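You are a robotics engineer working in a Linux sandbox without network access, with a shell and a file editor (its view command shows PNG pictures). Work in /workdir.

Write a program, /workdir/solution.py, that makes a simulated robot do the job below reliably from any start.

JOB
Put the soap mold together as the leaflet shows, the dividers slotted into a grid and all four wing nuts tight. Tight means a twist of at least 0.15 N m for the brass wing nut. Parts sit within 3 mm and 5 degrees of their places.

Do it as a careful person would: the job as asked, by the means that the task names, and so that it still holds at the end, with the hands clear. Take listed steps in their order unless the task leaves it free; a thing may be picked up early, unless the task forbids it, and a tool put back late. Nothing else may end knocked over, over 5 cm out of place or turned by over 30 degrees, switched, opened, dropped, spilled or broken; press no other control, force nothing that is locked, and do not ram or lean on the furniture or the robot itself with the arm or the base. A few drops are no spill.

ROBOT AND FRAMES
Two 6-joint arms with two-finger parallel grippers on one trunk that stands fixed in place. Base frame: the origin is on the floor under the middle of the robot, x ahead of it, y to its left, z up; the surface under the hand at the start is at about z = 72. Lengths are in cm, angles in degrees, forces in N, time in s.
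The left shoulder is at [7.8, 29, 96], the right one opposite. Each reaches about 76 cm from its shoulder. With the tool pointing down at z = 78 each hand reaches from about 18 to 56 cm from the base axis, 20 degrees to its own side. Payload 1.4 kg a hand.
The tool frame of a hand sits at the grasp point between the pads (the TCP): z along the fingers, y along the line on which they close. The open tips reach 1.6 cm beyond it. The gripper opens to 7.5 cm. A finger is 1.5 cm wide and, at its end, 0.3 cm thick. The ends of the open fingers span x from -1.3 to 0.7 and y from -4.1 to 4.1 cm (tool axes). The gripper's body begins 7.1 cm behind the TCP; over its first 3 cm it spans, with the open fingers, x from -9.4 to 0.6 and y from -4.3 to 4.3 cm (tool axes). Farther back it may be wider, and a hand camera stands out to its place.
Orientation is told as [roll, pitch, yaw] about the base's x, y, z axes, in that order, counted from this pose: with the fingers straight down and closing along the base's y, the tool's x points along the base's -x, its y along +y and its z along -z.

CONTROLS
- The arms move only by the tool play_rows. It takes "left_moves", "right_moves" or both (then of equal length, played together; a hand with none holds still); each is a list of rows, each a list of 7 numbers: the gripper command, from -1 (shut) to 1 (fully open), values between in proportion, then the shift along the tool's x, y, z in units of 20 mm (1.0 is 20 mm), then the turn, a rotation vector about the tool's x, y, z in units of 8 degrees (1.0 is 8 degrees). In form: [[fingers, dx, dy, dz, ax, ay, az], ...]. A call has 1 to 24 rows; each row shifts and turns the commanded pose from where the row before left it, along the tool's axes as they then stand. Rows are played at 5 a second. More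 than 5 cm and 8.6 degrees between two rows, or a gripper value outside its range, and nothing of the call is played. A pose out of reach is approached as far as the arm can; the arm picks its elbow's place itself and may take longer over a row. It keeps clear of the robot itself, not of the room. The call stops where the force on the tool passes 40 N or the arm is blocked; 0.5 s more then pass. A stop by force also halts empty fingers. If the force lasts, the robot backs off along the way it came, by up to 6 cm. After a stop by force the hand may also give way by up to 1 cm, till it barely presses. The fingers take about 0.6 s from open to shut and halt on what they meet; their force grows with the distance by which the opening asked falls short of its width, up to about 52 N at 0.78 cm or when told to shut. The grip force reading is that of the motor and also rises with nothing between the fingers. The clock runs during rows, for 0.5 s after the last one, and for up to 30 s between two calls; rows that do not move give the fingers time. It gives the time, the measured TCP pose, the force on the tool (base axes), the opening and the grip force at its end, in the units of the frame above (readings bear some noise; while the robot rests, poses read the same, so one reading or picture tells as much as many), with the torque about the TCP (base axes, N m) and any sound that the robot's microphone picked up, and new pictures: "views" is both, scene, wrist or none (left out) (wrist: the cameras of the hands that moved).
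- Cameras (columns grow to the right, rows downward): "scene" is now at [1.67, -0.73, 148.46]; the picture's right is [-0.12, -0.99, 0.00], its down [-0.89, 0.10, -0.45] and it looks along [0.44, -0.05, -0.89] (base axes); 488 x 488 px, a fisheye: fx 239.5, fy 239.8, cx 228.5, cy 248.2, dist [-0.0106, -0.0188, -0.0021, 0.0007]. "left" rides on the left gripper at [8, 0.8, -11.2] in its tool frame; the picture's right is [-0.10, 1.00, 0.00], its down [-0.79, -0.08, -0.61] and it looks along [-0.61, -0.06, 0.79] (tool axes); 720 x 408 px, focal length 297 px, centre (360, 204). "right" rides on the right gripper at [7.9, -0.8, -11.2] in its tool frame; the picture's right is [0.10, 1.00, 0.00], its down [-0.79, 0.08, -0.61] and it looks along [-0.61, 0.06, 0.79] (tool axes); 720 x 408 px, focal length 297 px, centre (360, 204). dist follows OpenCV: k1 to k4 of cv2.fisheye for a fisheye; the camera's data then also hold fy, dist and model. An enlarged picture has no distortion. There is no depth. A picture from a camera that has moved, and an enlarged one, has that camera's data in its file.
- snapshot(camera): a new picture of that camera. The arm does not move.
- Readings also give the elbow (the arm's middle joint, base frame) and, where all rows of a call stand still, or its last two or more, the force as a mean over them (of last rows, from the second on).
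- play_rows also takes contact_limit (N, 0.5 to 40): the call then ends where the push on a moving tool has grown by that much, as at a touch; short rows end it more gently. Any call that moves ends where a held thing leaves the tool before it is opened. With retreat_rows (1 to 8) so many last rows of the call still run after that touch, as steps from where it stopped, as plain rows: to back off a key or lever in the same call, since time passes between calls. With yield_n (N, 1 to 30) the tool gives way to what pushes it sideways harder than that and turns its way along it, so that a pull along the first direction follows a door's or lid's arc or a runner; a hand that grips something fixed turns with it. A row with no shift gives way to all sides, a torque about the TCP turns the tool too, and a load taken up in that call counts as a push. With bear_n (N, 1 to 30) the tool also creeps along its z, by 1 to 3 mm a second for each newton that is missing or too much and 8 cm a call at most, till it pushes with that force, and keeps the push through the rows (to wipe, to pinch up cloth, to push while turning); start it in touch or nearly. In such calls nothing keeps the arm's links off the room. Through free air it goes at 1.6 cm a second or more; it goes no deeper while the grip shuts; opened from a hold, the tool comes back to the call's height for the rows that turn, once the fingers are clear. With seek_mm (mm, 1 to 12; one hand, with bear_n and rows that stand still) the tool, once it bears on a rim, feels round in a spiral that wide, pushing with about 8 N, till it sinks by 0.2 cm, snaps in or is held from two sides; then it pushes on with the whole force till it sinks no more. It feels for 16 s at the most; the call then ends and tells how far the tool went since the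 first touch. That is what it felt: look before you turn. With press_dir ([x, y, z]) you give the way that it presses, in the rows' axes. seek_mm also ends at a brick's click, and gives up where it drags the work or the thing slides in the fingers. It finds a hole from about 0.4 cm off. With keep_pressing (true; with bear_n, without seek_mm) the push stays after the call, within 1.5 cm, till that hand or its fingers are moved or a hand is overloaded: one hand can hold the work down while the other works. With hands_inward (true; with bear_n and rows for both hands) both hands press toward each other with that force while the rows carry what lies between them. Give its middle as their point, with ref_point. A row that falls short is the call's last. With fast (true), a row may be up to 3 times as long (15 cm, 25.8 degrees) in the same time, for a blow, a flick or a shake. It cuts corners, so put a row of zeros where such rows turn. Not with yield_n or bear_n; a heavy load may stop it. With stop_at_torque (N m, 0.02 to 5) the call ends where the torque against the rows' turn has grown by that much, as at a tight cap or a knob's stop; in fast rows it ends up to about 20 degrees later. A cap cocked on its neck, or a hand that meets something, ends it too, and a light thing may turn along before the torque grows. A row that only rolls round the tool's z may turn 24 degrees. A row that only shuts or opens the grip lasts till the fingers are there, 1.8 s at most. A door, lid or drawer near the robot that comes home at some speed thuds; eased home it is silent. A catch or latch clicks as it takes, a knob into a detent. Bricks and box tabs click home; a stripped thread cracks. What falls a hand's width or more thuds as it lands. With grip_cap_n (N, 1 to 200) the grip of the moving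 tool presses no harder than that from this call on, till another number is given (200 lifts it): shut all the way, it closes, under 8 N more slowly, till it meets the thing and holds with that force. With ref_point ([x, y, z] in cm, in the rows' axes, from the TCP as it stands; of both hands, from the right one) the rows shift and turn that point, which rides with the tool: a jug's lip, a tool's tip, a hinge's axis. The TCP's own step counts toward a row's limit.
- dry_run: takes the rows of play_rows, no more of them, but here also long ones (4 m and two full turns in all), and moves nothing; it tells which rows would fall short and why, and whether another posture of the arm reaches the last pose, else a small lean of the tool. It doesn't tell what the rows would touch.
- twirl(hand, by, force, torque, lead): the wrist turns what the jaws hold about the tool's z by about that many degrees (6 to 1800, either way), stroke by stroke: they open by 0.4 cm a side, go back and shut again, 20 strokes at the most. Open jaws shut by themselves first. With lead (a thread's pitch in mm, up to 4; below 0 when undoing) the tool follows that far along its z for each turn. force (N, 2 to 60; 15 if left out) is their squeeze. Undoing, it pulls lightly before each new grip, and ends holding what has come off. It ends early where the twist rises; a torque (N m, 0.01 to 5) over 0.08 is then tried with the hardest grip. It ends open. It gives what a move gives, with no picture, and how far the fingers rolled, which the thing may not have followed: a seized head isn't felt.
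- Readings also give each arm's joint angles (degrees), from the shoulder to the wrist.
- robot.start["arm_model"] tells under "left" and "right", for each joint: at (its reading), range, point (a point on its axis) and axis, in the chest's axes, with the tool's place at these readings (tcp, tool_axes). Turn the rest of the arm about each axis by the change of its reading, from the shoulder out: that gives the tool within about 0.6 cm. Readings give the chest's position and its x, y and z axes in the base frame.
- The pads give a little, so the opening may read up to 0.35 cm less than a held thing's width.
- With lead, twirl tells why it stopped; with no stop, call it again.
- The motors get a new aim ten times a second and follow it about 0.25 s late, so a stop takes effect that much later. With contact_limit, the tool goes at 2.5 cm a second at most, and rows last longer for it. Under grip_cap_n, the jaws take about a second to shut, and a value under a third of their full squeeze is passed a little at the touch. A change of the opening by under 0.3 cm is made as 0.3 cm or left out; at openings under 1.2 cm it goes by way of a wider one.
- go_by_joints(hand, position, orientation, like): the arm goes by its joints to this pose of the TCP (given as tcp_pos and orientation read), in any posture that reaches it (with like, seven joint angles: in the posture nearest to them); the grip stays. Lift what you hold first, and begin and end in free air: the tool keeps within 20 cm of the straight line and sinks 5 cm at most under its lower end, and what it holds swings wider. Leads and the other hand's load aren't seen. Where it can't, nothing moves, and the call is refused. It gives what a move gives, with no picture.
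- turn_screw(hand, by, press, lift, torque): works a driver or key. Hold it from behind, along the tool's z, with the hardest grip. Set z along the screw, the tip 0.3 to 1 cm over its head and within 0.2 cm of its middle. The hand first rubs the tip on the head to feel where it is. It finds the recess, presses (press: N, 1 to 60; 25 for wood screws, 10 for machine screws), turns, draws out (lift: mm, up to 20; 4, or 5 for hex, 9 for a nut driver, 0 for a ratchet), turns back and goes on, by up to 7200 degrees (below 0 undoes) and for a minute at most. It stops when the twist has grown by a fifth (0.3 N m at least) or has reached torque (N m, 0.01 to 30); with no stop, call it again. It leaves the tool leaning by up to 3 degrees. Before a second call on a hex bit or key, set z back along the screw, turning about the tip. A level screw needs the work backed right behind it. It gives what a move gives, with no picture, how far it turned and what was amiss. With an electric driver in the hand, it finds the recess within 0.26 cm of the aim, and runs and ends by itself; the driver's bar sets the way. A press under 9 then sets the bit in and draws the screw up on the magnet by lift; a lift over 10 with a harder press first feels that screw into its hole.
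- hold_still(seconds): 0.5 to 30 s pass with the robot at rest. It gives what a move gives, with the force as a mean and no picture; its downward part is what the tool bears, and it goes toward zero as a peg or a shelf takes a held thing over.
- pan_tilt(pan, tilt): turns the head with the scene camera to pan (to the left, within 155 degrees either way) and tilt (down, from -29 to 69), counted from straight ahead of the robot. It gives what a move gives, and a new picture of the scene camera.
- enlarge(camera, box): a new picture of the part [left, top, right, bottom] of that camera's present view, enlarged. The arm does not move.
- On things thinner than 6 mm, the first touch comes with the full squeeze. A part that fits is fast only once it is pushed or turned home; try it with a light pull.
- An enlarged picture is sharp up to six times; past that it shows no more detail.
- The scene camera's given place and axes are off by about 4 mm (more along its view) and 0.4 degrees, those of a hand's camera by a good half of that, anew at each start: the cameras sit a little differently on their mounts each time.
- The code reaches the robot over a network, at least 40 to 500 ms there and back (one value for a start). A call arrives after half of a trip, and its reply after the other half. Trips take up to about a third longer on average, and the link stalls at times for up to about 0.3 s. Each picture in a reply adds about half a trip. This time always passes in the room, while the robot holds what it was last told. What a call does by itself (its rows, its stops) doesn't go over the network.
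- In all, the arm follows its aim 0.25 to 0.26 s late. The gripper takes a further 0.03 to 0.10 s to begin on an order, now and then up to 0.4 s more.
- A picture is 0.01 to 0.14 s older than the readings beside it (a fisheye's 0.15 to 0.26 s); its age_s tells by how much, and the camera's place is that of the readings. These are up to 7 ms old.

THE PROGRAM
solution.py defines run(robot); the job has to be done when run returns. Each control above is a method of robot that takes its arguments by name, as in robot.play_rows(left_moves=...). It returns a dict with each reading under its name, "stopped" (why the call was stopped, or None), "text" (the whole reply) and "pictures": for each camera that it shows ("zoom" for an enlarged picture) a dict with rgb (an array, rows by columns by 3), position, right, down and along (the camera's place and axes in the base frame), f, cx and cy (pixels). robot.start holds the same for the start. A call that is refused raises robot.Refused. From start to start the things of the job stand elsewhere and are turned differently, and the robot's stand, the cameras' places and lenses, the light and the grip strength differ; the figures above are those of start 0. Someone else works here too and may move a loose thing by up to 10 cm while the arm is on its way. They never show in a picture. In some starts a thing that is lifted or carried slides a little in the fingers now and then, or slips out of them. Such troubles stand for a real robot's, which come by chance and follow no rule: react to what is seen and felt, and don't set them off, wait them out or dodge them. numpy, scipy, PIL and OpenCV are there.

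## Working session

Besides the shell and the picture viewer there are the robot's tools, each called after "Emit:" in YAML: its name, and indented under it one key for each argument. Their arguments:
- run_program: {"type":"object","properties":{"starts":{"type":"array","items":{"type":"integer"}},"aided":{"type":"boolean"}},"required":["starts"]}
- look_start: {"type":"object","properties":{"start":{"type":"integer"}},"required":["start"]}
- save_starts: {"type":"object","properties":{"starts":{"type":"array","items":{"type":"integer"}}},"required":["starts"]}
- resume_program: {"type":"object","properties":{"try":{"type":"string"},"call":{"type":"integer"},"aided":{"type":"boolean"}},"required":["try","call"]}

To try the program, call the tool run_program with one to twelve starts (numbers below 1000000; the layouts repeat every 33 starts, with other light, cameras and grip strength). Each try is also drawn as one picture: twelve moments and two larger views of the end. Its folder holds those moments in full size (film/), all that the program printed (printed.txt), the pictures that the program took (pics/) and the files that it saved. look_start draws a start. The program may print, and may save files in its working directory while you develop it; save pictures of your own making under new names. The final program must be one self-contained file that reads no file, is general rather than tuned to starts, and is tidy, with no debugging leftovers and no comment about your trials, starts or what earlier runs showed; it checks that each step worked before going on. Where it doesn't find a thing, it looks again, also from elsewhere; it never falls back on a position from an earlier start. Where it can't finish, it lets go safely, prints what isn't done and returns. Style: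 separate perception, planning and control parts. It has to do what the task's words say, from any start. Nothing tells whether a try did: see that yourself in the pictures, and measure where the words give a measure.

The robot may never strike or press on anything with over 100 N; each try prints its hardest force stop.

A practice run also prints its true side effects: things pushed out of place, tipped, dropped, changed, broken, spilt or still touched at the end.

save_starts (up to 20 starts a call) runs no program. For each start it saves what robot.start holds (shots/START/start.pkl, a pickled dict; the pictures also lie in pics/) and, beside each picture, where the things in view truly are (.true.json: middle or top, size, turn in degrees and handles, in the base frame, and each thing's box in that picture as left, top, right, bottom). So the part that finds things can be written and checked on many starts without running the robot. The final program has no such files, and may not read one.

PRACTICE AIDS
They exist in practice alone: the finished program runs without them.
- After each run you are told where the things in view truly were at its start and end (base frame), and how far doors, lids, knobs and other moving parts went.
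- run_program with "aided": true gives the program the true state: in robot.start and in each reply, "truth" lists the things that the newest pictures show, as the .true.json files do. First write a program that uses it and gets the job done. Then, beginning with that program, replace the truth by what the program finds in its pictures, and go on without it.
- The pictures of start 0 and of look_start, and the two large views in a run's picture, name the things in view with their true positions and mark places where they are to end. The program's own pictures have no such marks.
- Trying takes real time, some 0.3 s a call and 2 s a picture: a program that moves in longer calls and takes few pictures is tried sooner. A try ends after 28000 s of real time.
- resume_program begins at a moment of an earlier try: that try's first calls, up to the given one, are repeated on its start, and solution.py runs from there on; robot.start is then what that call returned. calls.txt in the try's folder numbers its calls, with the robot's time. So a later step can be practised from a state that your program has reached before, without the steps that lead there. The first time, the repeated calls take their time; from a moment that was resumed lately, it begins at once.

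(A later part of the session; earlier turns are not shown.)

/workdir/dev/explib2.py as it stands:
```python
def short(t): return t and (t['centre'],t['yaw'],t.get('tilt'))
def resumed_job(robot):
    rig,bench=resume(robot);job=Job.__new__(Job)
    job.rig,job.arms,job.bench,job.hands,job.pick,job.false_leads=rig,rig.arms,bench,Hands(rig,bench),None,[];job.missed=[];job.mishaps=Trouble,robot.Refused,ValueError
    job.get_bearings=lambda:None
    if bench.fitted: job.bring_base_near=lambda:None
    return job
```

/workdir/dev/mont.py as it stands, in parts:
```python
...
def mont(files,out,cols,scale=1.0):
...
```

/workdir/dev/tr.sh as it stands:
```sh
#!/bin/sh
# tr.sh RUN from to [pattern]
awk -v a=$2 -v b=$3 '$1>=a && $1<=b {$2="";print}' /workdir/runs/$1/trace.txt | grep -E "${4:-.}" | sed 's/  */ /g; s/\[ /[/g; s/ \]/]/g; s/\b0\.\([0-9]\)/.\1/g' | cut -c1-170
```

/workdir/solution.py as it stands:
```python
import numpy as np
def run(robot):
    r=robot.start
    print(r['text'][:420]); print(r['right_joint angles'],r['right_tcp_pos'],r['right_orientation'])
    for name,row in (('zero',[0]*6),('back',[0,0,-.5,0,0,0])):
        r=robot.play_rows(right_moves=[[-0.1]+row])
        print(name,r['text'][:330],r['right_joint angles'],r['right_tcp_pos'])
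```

View /workdir/runs/046_start29/film.png

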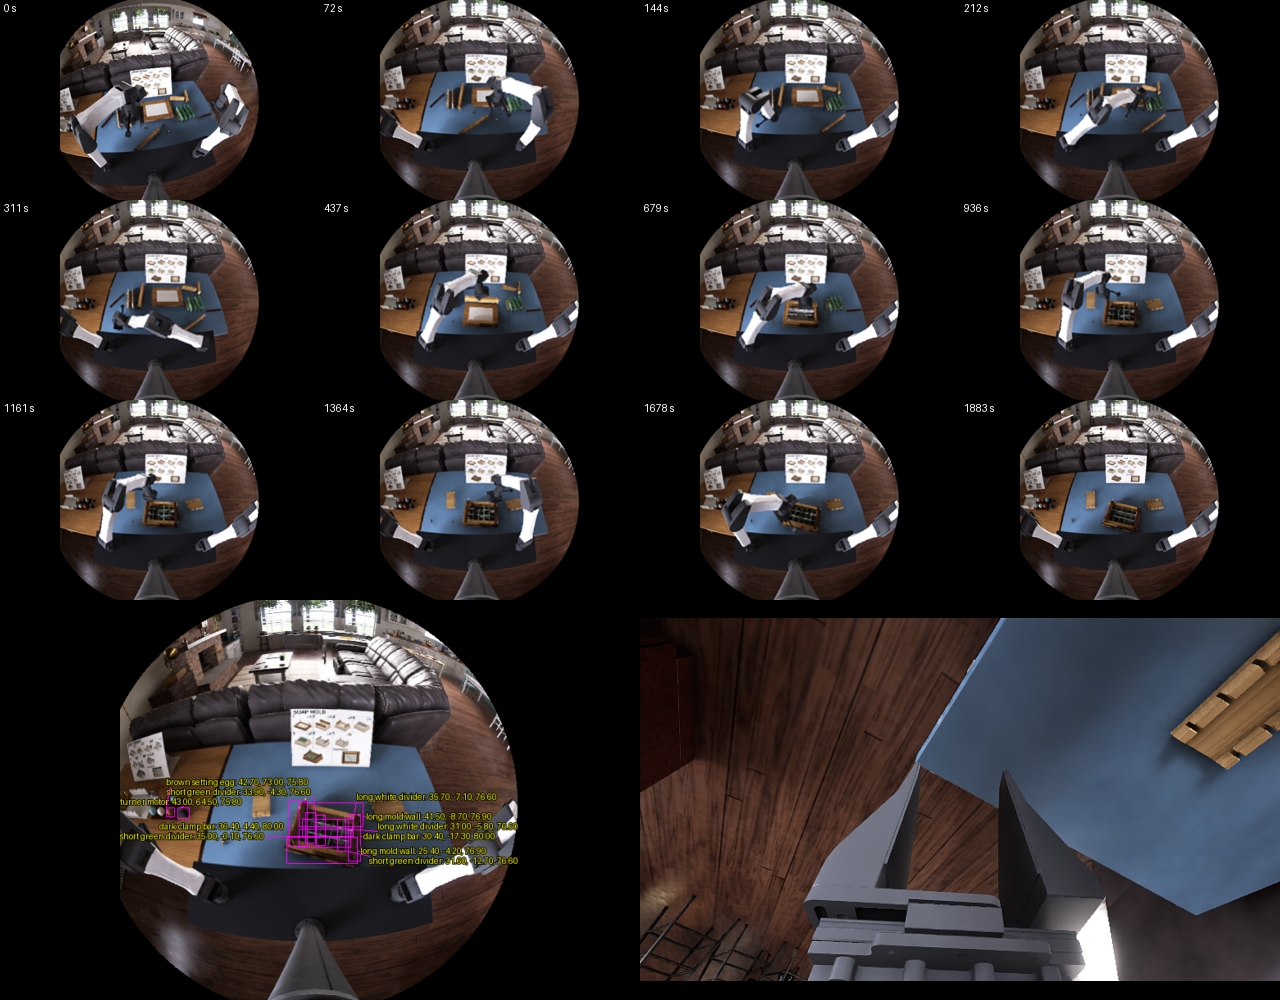

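```bash
cd /workdir; grep -c "did not close well" runs/040_*/trace.txt | tr '\n' ' '; cd runs/046_start29; cat pics/$(ls pics | grep json | sed -n 300p) | tr -d ' \n' | cut -c1-400; echo; awk '$2>1470 && $2<1590 && $4!="play_rows" {printf "%s:%s:%s ",$1,$2,substr($4,1,4)}' calls.txt; echo; ls pics | grep png | awk -F_ '$1>700' | tr '\n' ' ' | cut -c1-1500; cat ../../dev/mont.py
```

```text
runs/040_start33/trace.txt:1 runs/040_start34/trace.txt:0 runs/040_start35/trace.txt:0 runs/040_start36/trace.txt:0 runs/040_start38/trace.txt:0 runs/040_start39/trace.txt:0 runs/040_start40/trace.txt:1 runs/040_start41/trace.txt:1 runs/040_start42/trace.txt:0 runs/040_start43/trace.txt:0 runs/040_start44/trace.txt:0 runs/040_start45/trace.txt:0 
708:1516.7:snap 709:1517.2:enla 717:1528.7:snap 718:1529.1:enla 725:1539.9:snap 726:1540.3:enla 734:1553.2:snap 735:1553.7:enla 745:1568.7:snap 746:1569.1:enla 754:1580.4:snap 755:1580.9:enla 
704_right.png 705_zoom.png 733_right.png 734_zoom.png 762_right.png 763_zoom.png 771_right.png 772_zoom.png 779_right.png 780_zoom.png 788_right.png 789_zoom.png 799_right.png 800_zoom.png 808_right.png 809_zoom.png 824_right.png 825_zoom.png 828_left.png 829_zoom.png 835_left.png 836_zoom.png 837_zoom.png 847_left.png 848_zoom.png 877_left.png 878_zoom.png 902_left.png 903_zoom.png 929_left.png 930_zoom.png 
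import sys,cv2,numpy as np
def mont(files,out,cols,scale=1.0):
    ims=[cv2.imread(f) if isinstance(f,str) else f for f in files]
    ims=[cv2.resize(i,None,fx=scale,fy=scale,interpolation=cv2.INTER_CUBIC if scale>1 else cv2.INTER_AREA) for i in ims]
    h=max(i.shape[0] for i in ims);w=max(i.shape[1] for i in ims)
    rows=(len(ims)+cols-1)//cols
    M=np.zeros((rows*h,cols*w,3),np.uint8)
    for k,i in enumerate(ims):
        M[k//cols*h:k//cols*h+i.shape[0],k%cols*w:k%cols*w+i.shape[1]]=i
        if isinstance(files[k],str): cv2.putText(M,files[k].split('/')[-1][:-4],(k%cols*w+3,k//cols*h+14),0,0.45,(0,255,255),1)
    cv2.imwrite(out,M)
if __name__=='__main__':
    mont(sys.argv[4:],sys.argv[1],int(sys.argv[2]),float(sys.argv[3]))cat: pics/: Is a directory
```

```bash
cd /workdir/runs/046_start29/pics; python3 ../../../dev/mont.py /tmp/m.png 3 0.55 734_zoom.png 763_zoom.png 772_zoom.png 780_zoom.png 789_zoom.png 800_zoom.png 809_zoom.png 762_right.png 808_right.png
```

```text
(no output)
```

View /tmp/m.png

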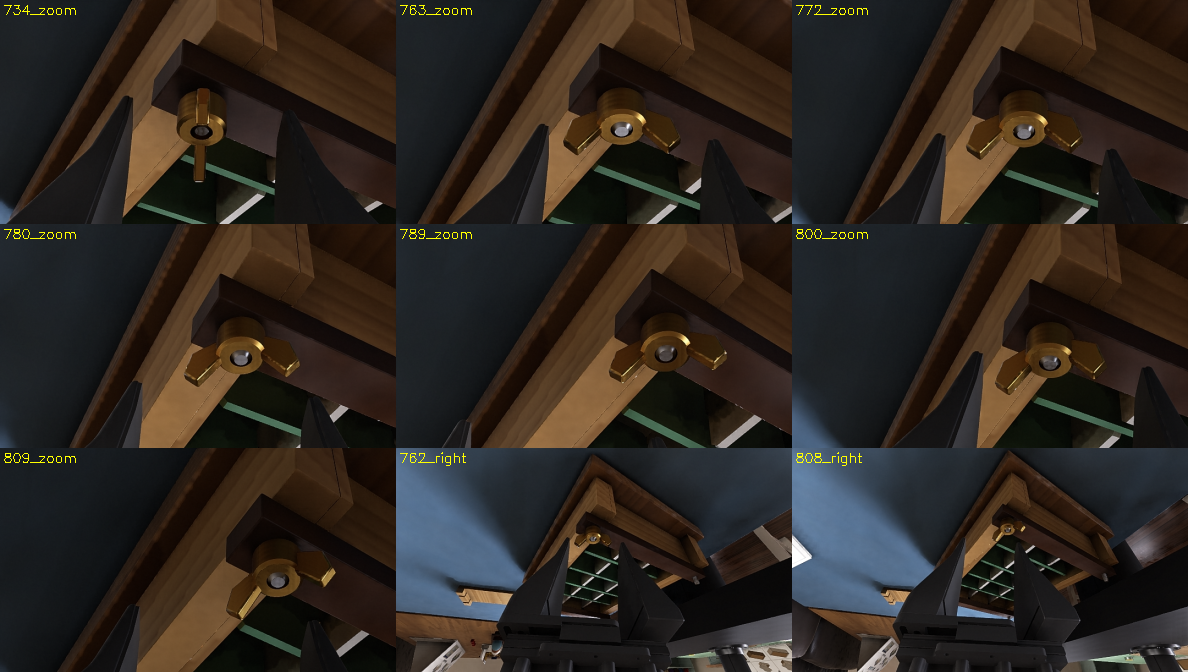

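```bash
cd /workdir/runs/046_start29/pics; python3 - <<'E'
import json,cv2,numpy as np,sys
sys.path.insert(0,'/workdir/dev')
from mont import mont
out=[]
for n in ('704_right','733_right','762_right','779_right','799_right','808_right','824_right','847_left'):
    j=json.load(open(n+'.json'));im=cv2.imread(n+'.png')
    R=np.array([j['right'],j['down'],j['along']]);p=np.array(j['position'])
    xs,ys=np.meshgrid(np.linspace(58,14,220),np.linspace(14,-30,220),indexing='ij')
    P=np.stack([xs,ys,np.full_like(xs,79.0)],-1)-p;L=P@R.T
    u=(L[...,0]/L[...,2]*j['f']+j['cx']).astype('f4');v=(L[...,1]/L[...,2]*j['f']+j['cy']).astype('f4');u[L[...,2]<0]=-1
    t=cv2.convertScaleAbs(cv2.remap(im,u,v,1),alpha=1.8);cv2.putText(t,n,(2,12),0,.4,(0,255,255));out.append(t)
mont(out,'/tmp/m.png',4,1.0)
E
```

```text
(no output)
```

View /tmp/m.png

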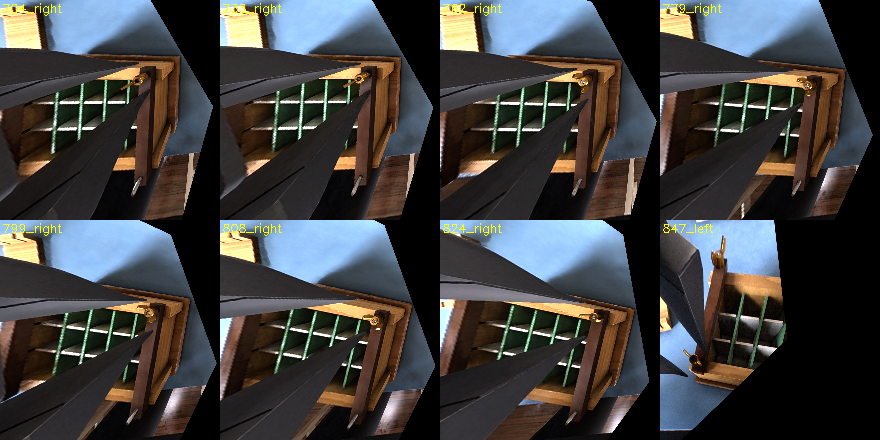

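```bash
cd /workdir/runs/046_start29; awk '$1>=650 && $1<=770 {if(p) printf "%s:%.1f%s ",$1,$2-p,($4=="play_rows"?"":substr($4,1,1)); p=$2}' calls.txt; echo; cd /workdir; for s in 33 40 41; do n=$(grep "did not close well" runs/040_start$s/trace.txt | cut -d' ' -f1); sh dev/tr.sh 040_start$s $((n-32)) $((n+22)) 'seen|stroke|TROUBLE|TIGHT' | cut -c1-110; done
```

```text
651:1.0 652:0.3s 653:0.5e 654:3.9 655:5.7 656:1.0 657:1.2 658:5.8 659:1.0 660:1.1 661:1.0 662:0.9 663:1.5 664:5.6 665:1.2 666:5.6 667:1.0 668:1.0 669:1.4 670:5.5 671:1.2 672:5.6 673:1.0 674:1.0 675:1.0 676:1.4 677:5.7 678:1.2 679:5.7 680:0.2s 681:0.5e 682:3.6 683:1.0 684:1.7 685:5.6 686:1.2 687:5.6 688:1.0 689:1.0 690:1.7 691:8.1 692:1.0 693:1.2 694:5.7 695:1.2 696:6.0 697:1.0 698:1.2 699:5.6 700:1.1 701:1.4 702:1.0 703:1.2 704:1.7 705:1.0 706:1.6 707:1.5 708:0.3s 709:0.5e 710:3.8 711:1.2 712:1.1 713:1.1 714:1.0 715:1.5 716:1.5 717:0.3s 718:0.4e 719:3.9 720:1.0 721:1.7 722:1.0 723:1.4 724:1.6 725:0.2s 726:0.4e 727:4.3 728:1.0 729:1.0 730:1.8 731:1.0 732:1.5 733:2.0 734:0.3s 735:0.5e 736:4.6 737:1.0 738:1.1 739:1.0 740:1.4 741:1.2 742:1.2 743:1.4 744:1.8 745:0.3s 746:0.4e 747:2.5 748:1.0 749:1.0 750:1.8 751:1.6 752:1.4 753:1.7 754:0.3s 755:0.5e 756:4.3 757:1.2 758:5.8 759:1.1 760:5.7 761:1.2 762:1.0 763:1.0 764:1.4 765:1.7 766:1.3 767:1.2 768:1.2 769:0.3s 770:0.5e 
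905 stroke 11 49 1 True [80.6, 82.5]
909 seen [(.31, np.float64(-.0)), (.18, np.float64(-.01))] 0
909 TIGHT ([28.1, -12.0, 81.5], 107.0, 0)
912 seen [(.36, np.float64(-.05)), (.42, np.float64(-.11))] 23
919 stroke 0 29 2 True [80.6, 82.5]
923 seen [(.5, np.float64(-.02)), (.38, np.float64(-.03))] 22
923 TIGHT ([45.3, -12.5, 81.5], 81.0, 0)
927 seen [(.5, np.float64(.01)), (.38, np.float64(.02))] 21
931 TROUBLE the fingers did not close well on the nut in the mold
936 seen [(.51, np.float64(-.01)), (.39, np.float64(-.01))] 0
940 stroke 0 27 2 True [80.6, 82.5]
944 seen [(.51, np.float64(.01)), (.39, np.float64(.02))] 22
944 TIGHT ([45.8, 10.2, 81.5], -135.0, 0)
947 seen [(.46, np.float64(.0)), (.34, np.float64(.01))] 22
952 stroke 0 29 3 True [80.6, 82.5]
592 seen [(.51, np.float64(.01)), (.39, np.float64(.01))] 0
620 TROUBLE the fingers did not close well on the nut in the mold
625 seen [(.48, np.float64(.0)), (.36, np.float64(.0))] -2
632 stroke 0 49 1 True [80.6, 82.5]
636 seen [(.48, np.float64(-.08)), (.36, np.float64(-.16))] 19
636 TIGHT ([44.7, 5.6, 81.5], -147.0, 0)
639 seen [(.55, np.float64(.0)), (.43, np.float64(.01))] -5
659 TROUBLE the fingers did not close well on the nut in the mold
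664 seen [(.39, np.float64(.03)), (.27, np.float64(.04))] -15
679 stroke 1 32 1 True [80.6, 82.5]
```

```bash
cd /workdir; wc -l dev/src/*; cat dev/src/f_control.py
```

```text
   110 dev/src/a_geometry.py
   214 dev/src/b_models.py
   347 dev/src/c_vision.py
   365 dev/src/c_vision2.py
   136 dev/src/c_vision3.py
   149 dev/src/d_arm.py
   873 dev/src/e_plan.py
   279 dev/src/f_control.py
    67 dev/src/g_calib.py
   650 dev/src/h_skills.py
   321 dev/src/i_job.py
  3511 total
# ======================================================================================
# Control: moving the soft arms and looking through their cameras
# ======================================================================================

LAG = np.array([0.25, 0.3, 0.26, 0.21, 0.29, 0.31]) * DEG   # how far friction holds a joint behind its command
SHOULDER_LAG = 0.011 * DEG                                  # how that grows at the shoulder with each cm of reach
SCATTER = 0.12 * DEG                                        # how unevenly a joint comes to rest
BACKLASH = 0.08 * DEG
ROWS_PER_CALL = 24
OUT_OF_REACH = "a pose was out of reach"
JOINT_CHOICES = [np.array(choice) for choice in itertools.product((False, True), repeat=6)]


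class Arm:
    """What is known of one arm: its readings, its command and what it holds."""

    def __init__(self, hand, reply):
        self.hand, self.side = hand, HANDS[hand]
        self.model = ArmModel(self.side)
        self.joints = read_joints(reply, hand)
        self.command = self.joints.copy()
        self.drive = np.zeros(6)          # the way in which each joint was last driven, from -1 to 1
        self.slack = np.zeros(6)          # the side of its backlash on which each joint stands
        self.trim = np.eye(4)             # what the last look added to the model's tool pose
        self.picture, self.tint = reply["pictures"][hand], np.zeros(3)
        self.mount = inverse(Chain(self.joints, self.side).tool) @ told_pose(self.picture)
        self.width = self.opening = reply[hand + "_grip_width"]
        self.load = self.hold = None      # the held body, and its pose in the tool's axes
        self.settled_hold = None          # that pose as it was at the grip, or after the last plain slide

    @property
    def true_joints(self):
        return self.joints - BACKLASH * self.slack

    @property
    def tool(self):
        return self.trim @ self.model.tool(self.true_joints)

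    @property
    def stretched(self):
        """An arm that is nearly straight goes on swaying for a while after a move."""
        return self.joints[2] < -42 * DEG

    @property
    def parked(self):
        return np.abs(self.joints - posture(PARKED, self.side)).max() < 5 * DEG

    @property
    def lag(self):
        reach = length((Chain(self.joints, self.side).tool[:3, 3] - SHOULDER * (1, self.side, 1))[:2])
        return LAG + SHOULDER_LAG * reach * (np.arange(6) == 1)

    def joints_for(self, tools):
        return self.model.joints_for(inverse(self.trim) @ tools)

    def read(self, reply):
        joints = read_joints(reply, self.hand)
        self.slack = np.clip(self.slack + (joints - self.joints) / (2 * BACKLASH), -1, 1)
        self.joints, self.width = joints, reply[self.hand + "_grip_width"]
        if self.load:
            self.load.pose = self.tool @ self.hold

    def take_hold(self, body, hold):
        self.load, self.hold, self.settled_hold = body, hold, hold
        body.pose = self.tool @ hold

    def press_depth(self, newtons):
        """How far below what it touches the tool is to be led, to press with about that force."""
        return float(np.clip(newtons * Chain(self.joints, self.side).give(Z), 0.15, 1.2))

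    def links(self):
        """The arm as it stands, for telling what it hides from the head camera."""
        places = apply(self.model.shoulder, Chain(self.joints + self.model.offsets, self.side).places)
        links = [Body("robot", frame(a, tool_axes(b - a, Y + 0.01 * X)), shape)
                 for a, b, shape in zip(places[1:], places[2:], ARM_LINKS)]
        return links + [Body("robot", self.tool, CAMERA_STICK)]

    def row_to(self, command):
        step = inverse(Chain(self.command, self.side).tool) @ Chain(command, self.side).tool
        self.command = command
        fingers = np.clip(2 * self.opening / FULL_OPENING - 1, -1, 1)
        return [float(v) for v in (fingers, *step[:3, 3] / 2, *turn_of(step[:3, :3]) / (8 * DEG))]

    def commands_along(self, path):
        """Commands that lead the joints along a path, ahead of them by their friction."""
        commands, before, lag = [], self.joints, self.lag
        for joints in path:
            self.drive = np.clip(self.drive + (joints - before) / SCATTER, -1, 1)
            commands.append(joints + self.drive * lag)
            before = joints
        return commands

    def learn_command(self, moved):
        """After a move in free air the readings show where the command stands."""
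        miss = self.joints + self.drive * self.lag - self.command
        self.command = self.command + miss * moved * np.where(np.abs(miss) > 4 * SCATTER, 0.85, 0.35)

    def best_step(self, goal, point, weights):
        """The joint turns that bring the tool nearest to a goal; a joint that turns also adds its scatter."""
        tool = self.tool
        miss = twist_between(tool, goal)
        miss[:3] = apply(goal @ inverse(tool), point) - point
        miss = weights @ miss
        rates = weights @ Chain(self.true_joints + self.model.offsets, self.side).rates(
            apply(inverse(self.trim @ self.model.shoulder), point))
        best, least = None, np.inf
        for choice in JOINT_CHOICES:
            step = np.zeros(6)
            step[choice] = np.linalg.lstsq(rates[:, choice], miss, rcond=None)[0]
            cost = ((rates @ step - miss) ** 2).sum() + ((rates[:, choice] * SCATTER) ** 2).sum()
            if cost < least:
                best, least = step, cost
        return best, length(miss)


def spaced(side, waypoints, pace, degrees=7.5):
    """Joint angles through waypoints, a row apart at a pace in cm per row, easing in and out."""
    waypoints = np.array(waypoints)
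    if np.isnan(waypoints).any():
        raise Trouble("a path leaves the arm's reach")
    dense = [waypoints[0]]
    for a, b in zip(waypoints, waypoints[1:]):
        dense += list(np.linspace(a, b, int(np.abs(b - a).max() / (4 * DEG)) + 2)[1:])
    tools = [Chain(joints, side).tool for joints in dense]
    steps = [twist_between(a, b) for a, b in zip(tools, tools[1:])]
    times = np.cumsum([0] + [max(length(s[:3]) / pace, length(s[3:]) / (degrees * DEG), 1e-6) for s in steps])
    count = int(np.ceil(times[-1])) + (times[-1] > 3)
    speeds = np.ones(max(count, 1))
    if times[-1] > 3:
        speeds[[0, -1]] = 0.5
    moments = np.cumsum(speeds) / speeds.sum() * times[-1]
    return list(np.column_stack([np.interp(moments, times, column) for column in np.array(dense).T]))


class Rig:
    """The robot: two arms and the head camera."""

    HEAD_TILT = 58
    OVERVIEW = ([68, 175, 218, 325], [158, 175, 308, 325], [250, 175, 400, 325])

    def __init__(self, robot):
        self.robot, self.reply = robot, robot.start
        self.arms = [Arm(hand, robot.start) for hand in HANDS]
        self.head_error, self.tint, self.stop, self.pan = np.eye(4), np.zeros(3), None, 0
        self.fisheye = robot.start["pictures"]["scene"]

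    def _read(self, reply):
        self.reply = reply
        for arm in self.arms:
            arm.read(reply)
        return reply

    def send(self, commands, **options):
        """Plays joint commands for one arm or both; tells whether they ran without a stop."""
        rows = {arm: [] for arm in commands}
        for i in range(max(len(path) for path in commands.values())):
            goals = {arm: path[min(i, len(path) - 1)] for arm, path in commands.items()}
            steps = [twist_between(Chain(arm.command, arm.side).tool, Chain(goal, arm.side).tool)
                     for arm, goal in goals.items()]
            pieces = int(max(max(length(s[:3]) / 4.6, length(s[3:]) / (8.2 * DEG)) for s in steps)) + 1
            for arm, goal in goals.items():
                rows[arm] += [arm.row_to(joints) for joints in np.linspace(arm.command, goal, pieces + 1)[1:]]
        count = len(next(iter(rows.values())))
        for first in range(0, count, ROWS_PER_CALL):
            moves = {arm.hand + "_moves": rows[arm][first:first + ROWS_PER_CALL] for arm in commands}
            last = first + ROWS_PER_CALL >= count
            given = {key: value for key, value in options.items() if last or key != "views"}
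            reply = self._read(self.robot.play_rows(**moves, **given))
            self.stop = reply["stopped"] or (OUT_OF_REACH if "out of reach" in reply["text"] else None)
            if self.stop:
                for arm in commands:
                    arm.command, arm.drive = arm.joints.copy(), np.zeros(6)
                return False
        return True

    def follow(self, paths, free=True, **options):
        """Leads arms along paths of joint angles; free says that they touch nothing."""
        before = {arm: arm.joints for arm in paths}
        done = self.send({arm: arm.commands_along(path) for arm, path in paths.items()}, **options)
        if done and free:
            for arm in paths:
                arm.learn_command(np.abs(arm.joints - before[arm]) > 3 * SCATTER)
        return done

    def line_path(self, arm, goals, pace):
        """Joint angles along straight lines from where the tool is through some poses."""
        poses = [arm.tool]
        for goal in goals:
            start, twist = poses[-1], twist_between(poses[-1], goal)
            count = int(max(length(twist[:3]) / 1.5, length(twist[3:]) / (6 * DEG))) + 1
            poses += [blend(start, goal, (i + 1) / count) for i in range(count)]
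        return spaced(arm.side, [arm.joints, *arm.joints_for(np.array(poses[1:]))], pace)

    def line(self, arm, *goals, pace=1.5, free=True, **options):
        return self.follow({arm: self.line_path(arm, goals, pace)}, free, **options)

    def nudge(self, arm, goal, point, tolerances, free=True):
        """Turns single joints to bring a point, given in the tool's axes, toward its place at a goal.

        The tolerances are for shifts along and turns about three axes: along the pads, across them, and up.
        Tells False if there is nothing to gain.
        """
        across = unit(goal[:3, 1] * (1, 1, 0))
        weights = np.kron(np.eye(2), [np.cross(across, Z), across, Z]) / np.array(tolerances)[:, None]
        step, miss = arm.best_step(goal, apply(arm.tool, point), weights)
        if miss < 1.2 or not step.any():
            return False
        before, moved = arm.joints, step != 0
        arm.drive = np.where(moved, np.sign(step), 0.5 * arm.drive)
        backlash = moved * BACKLASH * (arm.drive - arm.slack)
        done = self.send({arm: [before + step + backlash + arm.drive * arm.lag]})
        if done and free:
            arm.learn_command(moved * np.where(np.abs(arm.joints - before) > SCATTER, 1, 0.7))
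        return done

    def settle(self, arm, goal, point, tolerances, tries):
        for _ in range(tries):
            if not self.nudge(arm, goal, point, tolerances):
                break

    def press(self, arm, newtons):
        """Bears straight down from where the arm stands."""
        bend = Chain(arm.joints, arm.side).bend(-Z * newtons)
        arm.drive = np.sign(bend) * (np.abs(bend) > 0.7 * arm.lag)
        return self.send({arm: [arm.joints + share * bend + arm.drive * arm.lag for share in (0.5, 1)]})

    def land(self, arm, tools, newtons):
        """Leads the tool through some poses, a row apart, and bears down at the last one."""
        path = arm.joints_for(np.array(tools))
        if np.isnan(path).any():
            raise Trouble("a path leaves the arm's reach")
        commands, bend = arm.commands_along(path), Chain(path[-1], arm.side).bend(-Z * newtons)
        return self.send({arm: commands + [commands[-1] + share * bend for share in (0.2, 0.6, 1)]})

    def pause(self, seconds):
        self._read(self.robot.hold_still(seconds=seconds))

    def set_opening(self, arms, opening, **options):
        """Opens the fingers to a width, or shuts them."""
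        for arm in arms:
            arm.opening = opening
        self.send({arm: [arm.command] for arm in arms}, **options)

    # ---- cameras ----

    def hand_view(self, arm, picture=None):
        picture = picture or self.robot.snapshot(camera=arm.hand)["pictures"][arm.hand]
        return View(picture, arm.tool @ arm.mount, gripper_bodies(arm.tool, arm.width), tint=arm.tint)

    def close_view(self, arm, point, span):
        """An enlarged picture of a hand's camera that shows a span in cm round a point."""
        whole = View(arm.picture, arm.tool @ arm.mount)
        pixel, depth = whole.project(point)
        half = np.clip(span * whole.f / depth / whole.size[1], 1 / 6, 0.9) * whole.size / 2
        middle = np.clip(pixel, half, whole.size - half)
        box = [int(v) for v in (*(middle - half), *(middle + half))]
        return self.hand_view(arm, self.robot.enlarge(camera=arm.hand, box=box)["pictures"]["zoom"])

    def aim_head(self, pan):
        self.pan = pan
        self.fisheye = self._read(self.robot.pan_tilt(pan=pan, tilt=self.HEAD_TILT))["pictures"]["scene"]

    def head_view(self, box):
        picture = self.robot.enlarge(camera="scene", box=[int(v) for v in box])["pictures"]["zoom"]
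        return View(picture, self.head_error @ told_pose(picture),
                    [body for arm in self.arms for body in gripper_bodies(arm.tool, arm.width)],
                    [body for arm in self.arms for body in arm.links()], self.tint)

    def head_view_of(self, point, span):
        """An enlarged picture of the head camera that shows a span in cm round a point."""
        local = apply(inverse(self.head_error @ told_pose(self.fisheye)), point)
        middle = unit(local[:2]) * angle_between(local, Z) * self.fisheye["f"] + (self.fisheye["cx"], self.fisheye["cy"])
        half = max(span / 2 / length(local) * self.fisheye["f"], 41)
        return self.head_view([*(middle - half), *(middle + half)])

    def overview(self):
        return [self.head_view(box) for box in self.OVERVIEW]
```

```bash
cd /workdir; python3 dev/final.py; ls -la solution.py; cat dev/ed.py; cat dev/mk.sh; ls dev | head -100
```

```text
never used: []
undefined: set()
suspect words: [] lines 3469 longest 131
-rw-r--r-- 1 agent agent 176575 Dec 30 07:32 solution.py
KEYS={"a":"a_geometry","b":"b_models","c":"c_vision","c2":"c_vision2","c3":"c_vision3","d":"d_arm","e":"e_plan","f":"f_control","g":"g_calib","h":"h_skills","i":"i_job"}
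def sub(f,a,b):
    f='/workdir/dev/src/'+KEYS[f]+'.py' if len(f)<3 else f
    s=open(f).read(); assert s.count(a)==1,(f,a,s.count(a)); open(f,'w').write(s.replace(a,b))
def between(f,a,z,b):
    """replace from the start of a up to (not including) z"""
    f='/workdir/dev/src/'+KEYS[f]+'.py' if len(f)<3 else f
    s=open(f).read(); assert s.count(a)==1,(f,a,s.count(a)); i=s.index(a); j=s.index(z,i+1) if z else len(s); open(f,'w').write(s[:i]+b+s[j:])
#!/bin/sh
# usage: mk.sh eN [state.pkl ...]
cd /workdir; E=$1; shift; cat dev/src/*.py dev/rig.py > solution.py
python3 -c "
import base64,sys,pickle,zlib
print('import base64,zlib\nSTATES=pickle.loads(zlib.decompress(base64.b64decode(%r)))'%base64.b64encode(zlib.compress(pickle.dumps([pickle.load(open(f,'rb')) for f in sys.argv[1:]]))))" "$@" >> solution.py
cat dev/explib2.py dev/$E.py >> solution.py; python3 -m py_compile solution.py
bak
calls.py
drops.py
e1.py
e10.py
e11.py
e12.py
e13.py
e14.py
e15.py
e16.py
e17.py
e18.py
e19.py
e2.py
e20.py
e21.py
e22.py
e23.py
e24.py
e25.py
e26.py
e27.py
e28.py
e29.py
e3.py
e30.py
e4.py
e5.py
e6.py
e7.py
e8.py
e9.py
ed.py
explib.py
explib2.py
final.py
hist.py
kin.py
layouts.pkl
lib.py
mk.sh
mont.py
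p.py
plot.py
rig.py
src
sum.py
t1.py
t1.txt
t10.py
t11.py
t12.py
t13.py
t14.py
t15.py
t16.py
t17.py
t18.py
t19.py
t2.py
t20.py
t21.py
t22.py
t23.py
t24.py
t25.py
t26.py
t27.py
t28.py
t29.py
t3.py
t30.py
t31.py
t32.py
t33.py
t34.py
t35.py
t36.py
t37.py
t38.py
t39.py
t4.py
t40.py
t41.py
t42.py
t43.py
t44.py
t45.py
t46.py
t47.py
t48.py
t5.py
t50.py
t51.py
t52.py
t53.py
t54.py
t55.py
t56.py
```

```bash
cd /workdir; cat dev/src/h_skills.py | sed -n 1,340p
```

```text
# ======================================================================================
# Control: taking, setting down and fitting parts
# ======================================================================================

HOVER = 0.5                  # how high a part is held over what it is to go into
TAPS, TAPS_PER_LOOK = 48, 8
THREAD, LEAD_IN = 0.1, 0.45  # the studs' pitch, and how far a nut sinks over a stud before its thread takes
TIGHT = 0.26                 # the twist, in N m, at which a nut is left
WING_ROOM = 4.6              # an opening at which the fingers pass round a nut's wings


class Astray(Trouble):
    """A thing is not where it was believed to be."""

    def __init__(self, body, what):
        super().__init__(f"the {body.kind} {what}")
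        self.body = body


class Bench:
    """What is known of the things on the table."""

    def __init__(self, things):
        self.things, self.fitted, self.tight = things, [], []
        self.base = next(body for body in things if body.kind == "base")

    def groups(self):
        """Bodies that move together."""
        mold = [self.base] + self.fitted
        return [mold] + rigid_groups([body for body in self.things if body not in mold])

    def loose(self, kind):
        return [body for body in self.things if body.kind == kind and body not in self.fitted]

    def free_seats(self, kind, base_pose=None):
        base_pose = self.base.pose if base_pose is None else base_pose
        taken = [apply(inverse(self.base.pose), body.position) for body in self.fitted if body.kind == kind]
        return [[base_pose @ pose for pose in seat] for seat in seats_of(kind)
                if all(length(seat[0][:2, 3] - place[:2]) > 1.5 for place in taken)]

    def terrain(self, *without):
        return Terrain([body for body in self.things if body not in without])


def clamped(hold, kind):
    """A part's pose in the tool's axes once the jaws have centred it and turned it square to themselves.

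    If the part is the same either way up, the side that the hand comes from is its top.
    """
    if kind in REVERSIBLE and hold[2, 2] > 0.5:
        hold = hold @ END_OVER_END
    normal = hold[:3, 2 if pinches(inverse(hold)) else 1]
    aim = Y * np.sign(normal[1])
    hold = twisted(hold, np.r_[0, 0, 0, unit(np.cross(normal, aim)) * angle_between(normal, aim)], GRIP_POINT)
    return shifted(hold, -Y * apply(hold, Z * HUB_HEIGHT / 2 * (kind == "nut"))[1])


def play_of(load, tool, eye):
    """How a part may be off in the fingers. A nut is too small to show how far it is from the camera."""
    if load.kind == "nut":
        sight = tool_axes(apply(load.pose, Z) - eye, tool[:3, 1])
        return np.hstack([spread_of((0.25, 0.04, 0), 0, sight), spread_of(0, (2, 3, 5), tool[:3, :3])])
    shift, pitch = (0.15, 1.2) if load.kind == "green divider" else (0.3, 3.0)
    return spread_of((shift, 0.04, shift), (0.4, pitch, 0.4), tool[:3, :3])


def feet(body, pose=None):
    """The two ends of a part's lower edge."""
    reach = 0.0 if body.kind == "nut" else body.shape.high[0] - 1.0
    return apply(body.pose if pose is None else pose, [(x, 0, body.shape.low[2]) for x in both(reach)])


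class Hands:
    """The robot's ways of handling parts, each checked by sight and by feel."""

    def __init__(self, rig, bench):
        self.rig, self.bench = rig, bench
        self.views = []                   # the pictures of the last look

    # ---- looking ----

    def look(self, arm, unsure=None, slack=(0.4, 3), wide=None, close=None):
        """Fits the hand, its load and the things near it to new pictures.

        A body that is unsure may be off by the slack, in cm and degrees. Wide is a point to show with the head
        camera too, close one to enlarge.
        """
        if arm.stretched:
            self.rig.pause(1.0)
        trim, hold, arm.trim = arm.trim, arm.hold, np.eye(4)
        if arm.load:
            arm.take_hold(arm.load, arm.settled_hold)
        self.views = [self.rig.hand_view(arm)] + ([self.rig.close_view(arm, close, 7)] if close is not None else [])
        riders = len(self.views)
        if wide is not None:
            self.views.append(self.rig.head_view_of(wide, 36))
        hand = Body("robot", arm.tool, PALM)
        movers = [hand] + self.views + self.bench.things
        before, outcomes = [mover.pose for mover in movers], []
        for doubt in (1, 3):
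            set_poses(movers, before)
            match = self._match(arm, hand, riders, unsure, slack, doubt)
            qualities = [match.quality(*some) for some in ([], [arm.load], [unsure]) if match.expected(*some) > 10] or [0]
            outcomes.append((np.mean(qualities) / doubt ** 0.15, match, [mover.pose for mover in movers]))
            if min(qualities) > 0.4:
                break
        _, match, poses = max(outcomes, key=lambda outcome: outcome[0])
        if match.quality() > 0.15:
            set_poses(movers, poses)
            trim = hand.pose @ inverse(arm.model.tool(arm.true_joints))
            hold = inverse(hand.pose) @ arm.load.pose if arm.load else None
        else:
            set_poses(movers, before)
        arm.trim, arm.hold = trim, hold
        if arm.load:
            slide = twist_between(arm.settled_hold, hold)
            if length(slide[:3]) > 0.4 or length(slide[3:]) > 4 * DEG:
                arm.take_hold(arm.load, hold)
        return match

    def _match(self, arm, hand, riders, unsure, slack, doubt):
        """Fits first the hand to the things round it, then its load, then all together.

        The first views ride on the hand. They say little about their own distance, which is left to the arm's model.
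        """
        views, things, load = self.views, self.bench.things, [arm.load] if arm.load else []
        groups = [[body for body in group if body is not arm.load] for group in self.bench.groups()]
        groups = [group for group in groups
                  if any(b.kind not in ROUGH_KINDS and length(b.position - hand.position) < 32 for b in group)]
        targets = [body for group in groups for body in group if body.kind not in ROUGH_KINDS]
        sight = tool_axes(hand.position - views[0].eye, hand.pose[:3, 1])
        main = [Freedom(views[:riders] + [hand] + load, hand.position, doubt * spread_of((0.25, 0.25, 0.03), 0.5, sight))]
        main += [freedom for group in groups if unsure in group for freedom in resting_freedoms(group, *slack)]
        main += [Freedom([view], view.eye, spread_of(0.15, 0.15)) for view in views[riders:]]
        others = [sliding(group, 0.15, 4 if group[0].kind == "nut" else 0.5) for group in groups if unsure not in group]
        fit(views, targets, main, things, searches=2 + (doubt > 1), gap=6.0)
        if load:
            main.append(Freedom(load, apply(hand.pose, GRIP_POINT),
                                play_of(arm.load, hand.pose, views[0].eye) * doubt ** 0.7))
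            fit(views, load, main[-1:], things, searches=2, gap=4.0)
        return fit(views, load + targets, main + others, things, searches=0, gap=5.0)

    def look_round(self, point):
        """Views of a place from the head and from two more sides."""
        views = []
        for _ in range(2):
            eyes = [view.eye for view in views] or [self.rig.fisheye["position"]]
            arm, tool = viewpoint([arm for arm in self.rig.arms if not arm.load], self.bench.terrain(), point, eyes)
            arm.opening = FULL_OPENING
            if not views:
                self.park(arm)
                self.park(self.other(arm))
                views.append(self.rig.head_view_of(point, 44))
            self.travel(arm, tool)
            self.look(arm)
            views.append(self.views[0])
        return views

    def inspect(self, arm, body):
        """Finds out just how a body near the hand rests on the table."""
        believed, things = body.pose, self.bench.things
        if body.kind == "nut":
            quality = self.look(arm, body, (0.4, 10), close=body.position).quality(body)
            if quality < 0.4:
                others = [other for other in things if other is not body]
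                spot = brass_near(self.views, apply(believed, 0.85 * Z), others)
                rival, nut = identify_nut(self.views, spot, others, 0.3)
                report("  identify", round(rival, 2), nut.pose[2, 2].round(2), nut.position - believed[:3, 3])
                if rival > quality:
                    quality, body.pose = rival, nut.pose
        else:
            quality = self.look(arm, body, (0.4, 2.5), wide=body.position).quality(body)
            group = next(group for group in self.bench.groups() if body in group)
            if quality > 0.6 * LEAST_QUALITY and find_lengthwise(self.views, group, body, things):
                report("  lengthwise", round(quality, 2), body.position - believed[:3, 3])
                quality = self.look(arm, body, (0.4, 2.5), wide=body.position).quality(body)
        report("  inspect", round(quality, 2))
        if quality < LEAST_QUALITY:
            body.pose = believed
            raise Astray(body, "is not where it was")
        if body.kind.endswith("wall"):
            face_grooves(self.views, body, things)

    # ---- moving ----

    def _check(self, arm, done):
        if arm.load and (arm.width < 0.12 or "left the tool" in (self.rig.stop or "")):
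            body, arm.load, arm.hold = arm.load, None, None
            raise Astray(body, "has slipped out of the fingers")
        if not done:
            raise Trouble(f"the {arm.hand} arm was stopped: {self.rig.stop}")

    def line(self, arm, *goals, **options):
        self._check(arm, self.rig.line(arm, *goals, **options))

    def other(self, arm):
        return next(other for other in self.rig.arms if other is not arm)

    def _fly(self, arm, joints):
        other = self.other(arm)
        obstacles = [body for body in self.bench.things if body is not arm.load]
        if not other.parked:
            obstacles += gripper_bodies(other.tool, other.width) + other.links()[-1:]
        for _ in range(3):
            legs = way_through_air(arm, Terrain(obstacles), joints)
            path = [step for leg, pace in zip(legs, (2.0, 3.0, 2.0)) if np.abs(leg[-1] - leg[0]).max() > 0.002
                    for step in spaced(arm.side, leg, pace)]
            done = not path or self.rig.follow({arm: path})
            if self.rig.stop != OUT_OF_REACH:
                break
        self._check(arm, done)

    def park(self, arm):
        if not arm.parked:
            arm.trim = np.eye(4)
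            self._fly(arm, posture(PARKED, arm.side))

    def travel(self, arm, tool, alone=True):
        """Takes a hand through the air to a pose, with the other arm out of the way."""
        if alone:
            self.park(self.other(arm))
        if length(arm.tool[:3, 3] - tool[:3, 3]) > 8:
            arm.trim = np.eye(4)
        self._fly(arm, arm.joints_for(tool))

    def back_off(self, arm, distance=3.5):
        """Draws the hand up from where it is, leaning toward its own axis as far as the reach asks."""
        tool = arm.tool
        for lean in (0.5, 1, 3):
            goal = shifted(tool, distance * unit(Z - lean * tool[:3, 2]))
            if joint_margin(arm.joints_for(goal)) > 0:
                break
        self.line(arm, goal)

    def let_go(self, arm, opening):
        arm.load = arm.hold = None
        self.rig.set_opening([arm], opening)

    # ---- taking and setting down ----

    def take(self, pick):
        """Takes a body and lifts it a little. Tells False if a look has shown that the pick must be planned anew."""
        arm, body, rig = pick.arm, pick.body, self.rig
        arm.opening = pick.opening
        self.travel(arm, pick.before(pick.tool))
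        planned, small = level_pose(body), body.kind == "nut"
        self.inspect(arm, body)
        report("take", arm.hand, body.kind, tw(planned, body.pose), "skew", pick.skew / DEG)
        change = twist_between(planned, level_pose(body))
        if length(change[:3]) > 1.0 or length(change[3:]) > 12 * DEG:
            return False
        tool = pick.tool
        thin = body.kind.endswith("divider") and pinches(pick.grasp)
        self.line(arm, pick.before(tool), shifted(tool, Z * (0.15 if small else 0.4 if thin else 0)), pace=1.0)
        if thin:
            self.touch_down(arm, tool, 1.5)
        if small:
            rig.settle(arm, tool, FINGER_TIP, [0.12, 0.25, 0.07] + [2 * DEG] * 3, 4)
        report("  down", (inverse(tool) @ arm.tool)[:3, 3], tw(tool, arm.tool)[2:])
        if pick.skew.any() or body.fallen:
            rig.set_opening([arm], 0, grip_cap_n=6)
        rig.set_opening([arm], 0, grip_cap_n=200)
        report("  shut", arm.width, (inverse(tool) @ arm.tool)[:3, 3])
        surplus = 0 if pick.skewed else arm.width - grip_width(body.kind, pick.grasp)
        if arm.width < 0.12 or not -0.4 < surplus < (0.05 if small else 0.4):
            self.let_go(arm, pick.opening)
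            self.back_off(arm)
            raise Astray(body, "did not come to sit well in the fingers")
        turned = twisted(body.pose, np.r_[0, 0, 0, pick.skew], apply(tool, GRIP_POINT))
        arm.take_hold(body, clamped(inverse(arm.tool) @ turned, body.kind))
        self.line(arm, shifted(arm.tool, Z * 2.0), pace=0.8)
        return True

    def touch_down(self, arm, tool, newtons=4.0):
        """Lowers the hand past a pose till it stays behind its command, because it or its load has met the table."""
        press = min(arm.press_depth(newtons), 0.5)
        for depth in press + np.array([0.1, 0.35, 0.6, 0.85]):
            self.line(arm, shifted(tool, -Z * depth), pace=0.3, free=False)
            report("  touch", round(depth, 2), round(arm.tool[2, 3] - tool[2, 3], 2), self.rig.reply[arm.hand + "_ft_force"])
            if arm.tool[2, 3] - (tool[2, 3] - depth) > max(0.6 * press, 0.2):
                return

    def set_down(self, arm, rest):
        """Sets the load down on the table and finds out how it has come to rest."""
        body, grasp = arm.load, inverse(arm.hold)
        tool = resting_tools(body.kind, rest[None], grasp[None])[0, 0]
        self.travel(arm, shifted(tool, Z * 2.0))
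        self.line(arm, shifted(tool, Z * 0.4), pace=0.8)
        self.touch_down(arm, tool)
        report("  set", tw(tool, arm.tool))
        landed = body.pose
        if pinches(grasp) and rest[2, 2] > 0.9:
            self.let_go(arm, arm.width + 0.7)
            away = -unit(tool[:3, 2] * (1, 1, 0))
            self.line(arm, shifted(arm.tool, 2.0 * away + 0.3 * Z), pace=0.4, free=False)
        else:
            self.let_go(arm, min(arm.width + 2.0, FULL_OPENING))
        self.back_off(arm)
        body.pose = shifted(rest, (landed[:3, 3] - rest[:3, 3]) * (1, 1, 0))
        planned = body.pose   # DEV
        self.inspect(arm, body)
        report("  lies", tw(planned, body.pose))
        if abs(body.pose[2, 2] - rest[2, 2]) > 0.7:
            body.bad_rests.append(rest[:3, 3])

    def drag(self, drag):
        """Draws a body along with the fingertips and finds out how it has come to rest."""
        arm, body, start = drag.arm, drag.body, drag.body.position
        arm.opening = 3.0
        self.travel(arm, Pick.before(shifted(drag.tool, Z * 1.5)))
        self.inspect(arm, body)
        report("drag", arm.hand, body.kind, body.position - start, drag.shift, tool_degrees(drag.tool[:3, :3]), short(true_of(body)))
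        if length(body.position - start) > 1.5:
            return
        tool = shifted(drag.tool, body.position - start)
        body.setbacks.append((arm, inverse(body.pose) @ tool))
        self.rig.set_opening([arm], drag.opening)
        self.line(arm, shifted(tool, Z * 2.5), shifted(tool, Z * 0.5), pace=0.8)
        self.touch_down(arm, tool, 2.5)
        pressed = shifted(tool, Z * (arm.tool[2, 3] - tool[2, 3] - arm.press_depth(3.0)))
        self.line(arm, pressed, shifted(pressed, drag.shift), pace=0.5, free=False)
        report("  dragged", tw(shifted(tool, drag.shift), arm.tool), self.rig.reply[arm.hand + "_ft_force"])
        body.pose = shifted(body.pose, drag.shift)
        self.back_off(arm)
        self.rig.set_opening([arm], 3.0)
        self.inspect(arm, body)
        report("  now", body.position - start, short(true_of(body)))
        if length(body.position - start) > 1.5:
            body.setbacks = []

    def withdraw(self, arm, width):
        """Opens the fingers round a part that the other hand holds, and draws them back along their length."""
        self.let_go(arm, min(width + Meetings.PLAY, FULL_OPENING))
        self.line(arm, arm.tool @ frame(-Z * Meetings.BACK), pace=1.0)

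    def hand_over(self, giver, pose, grasp):
        """Holds the load out at a pose, where the other hand takes it with a grasp, unless it has slid on the way."""
        body, hold, taker = giver.load, giver.hold, self.other(giver)
        self.travel(giver, pose @ inverse(hold))
        quality = self.look(giver, wide=body.position).quality(body)   # BARE
```

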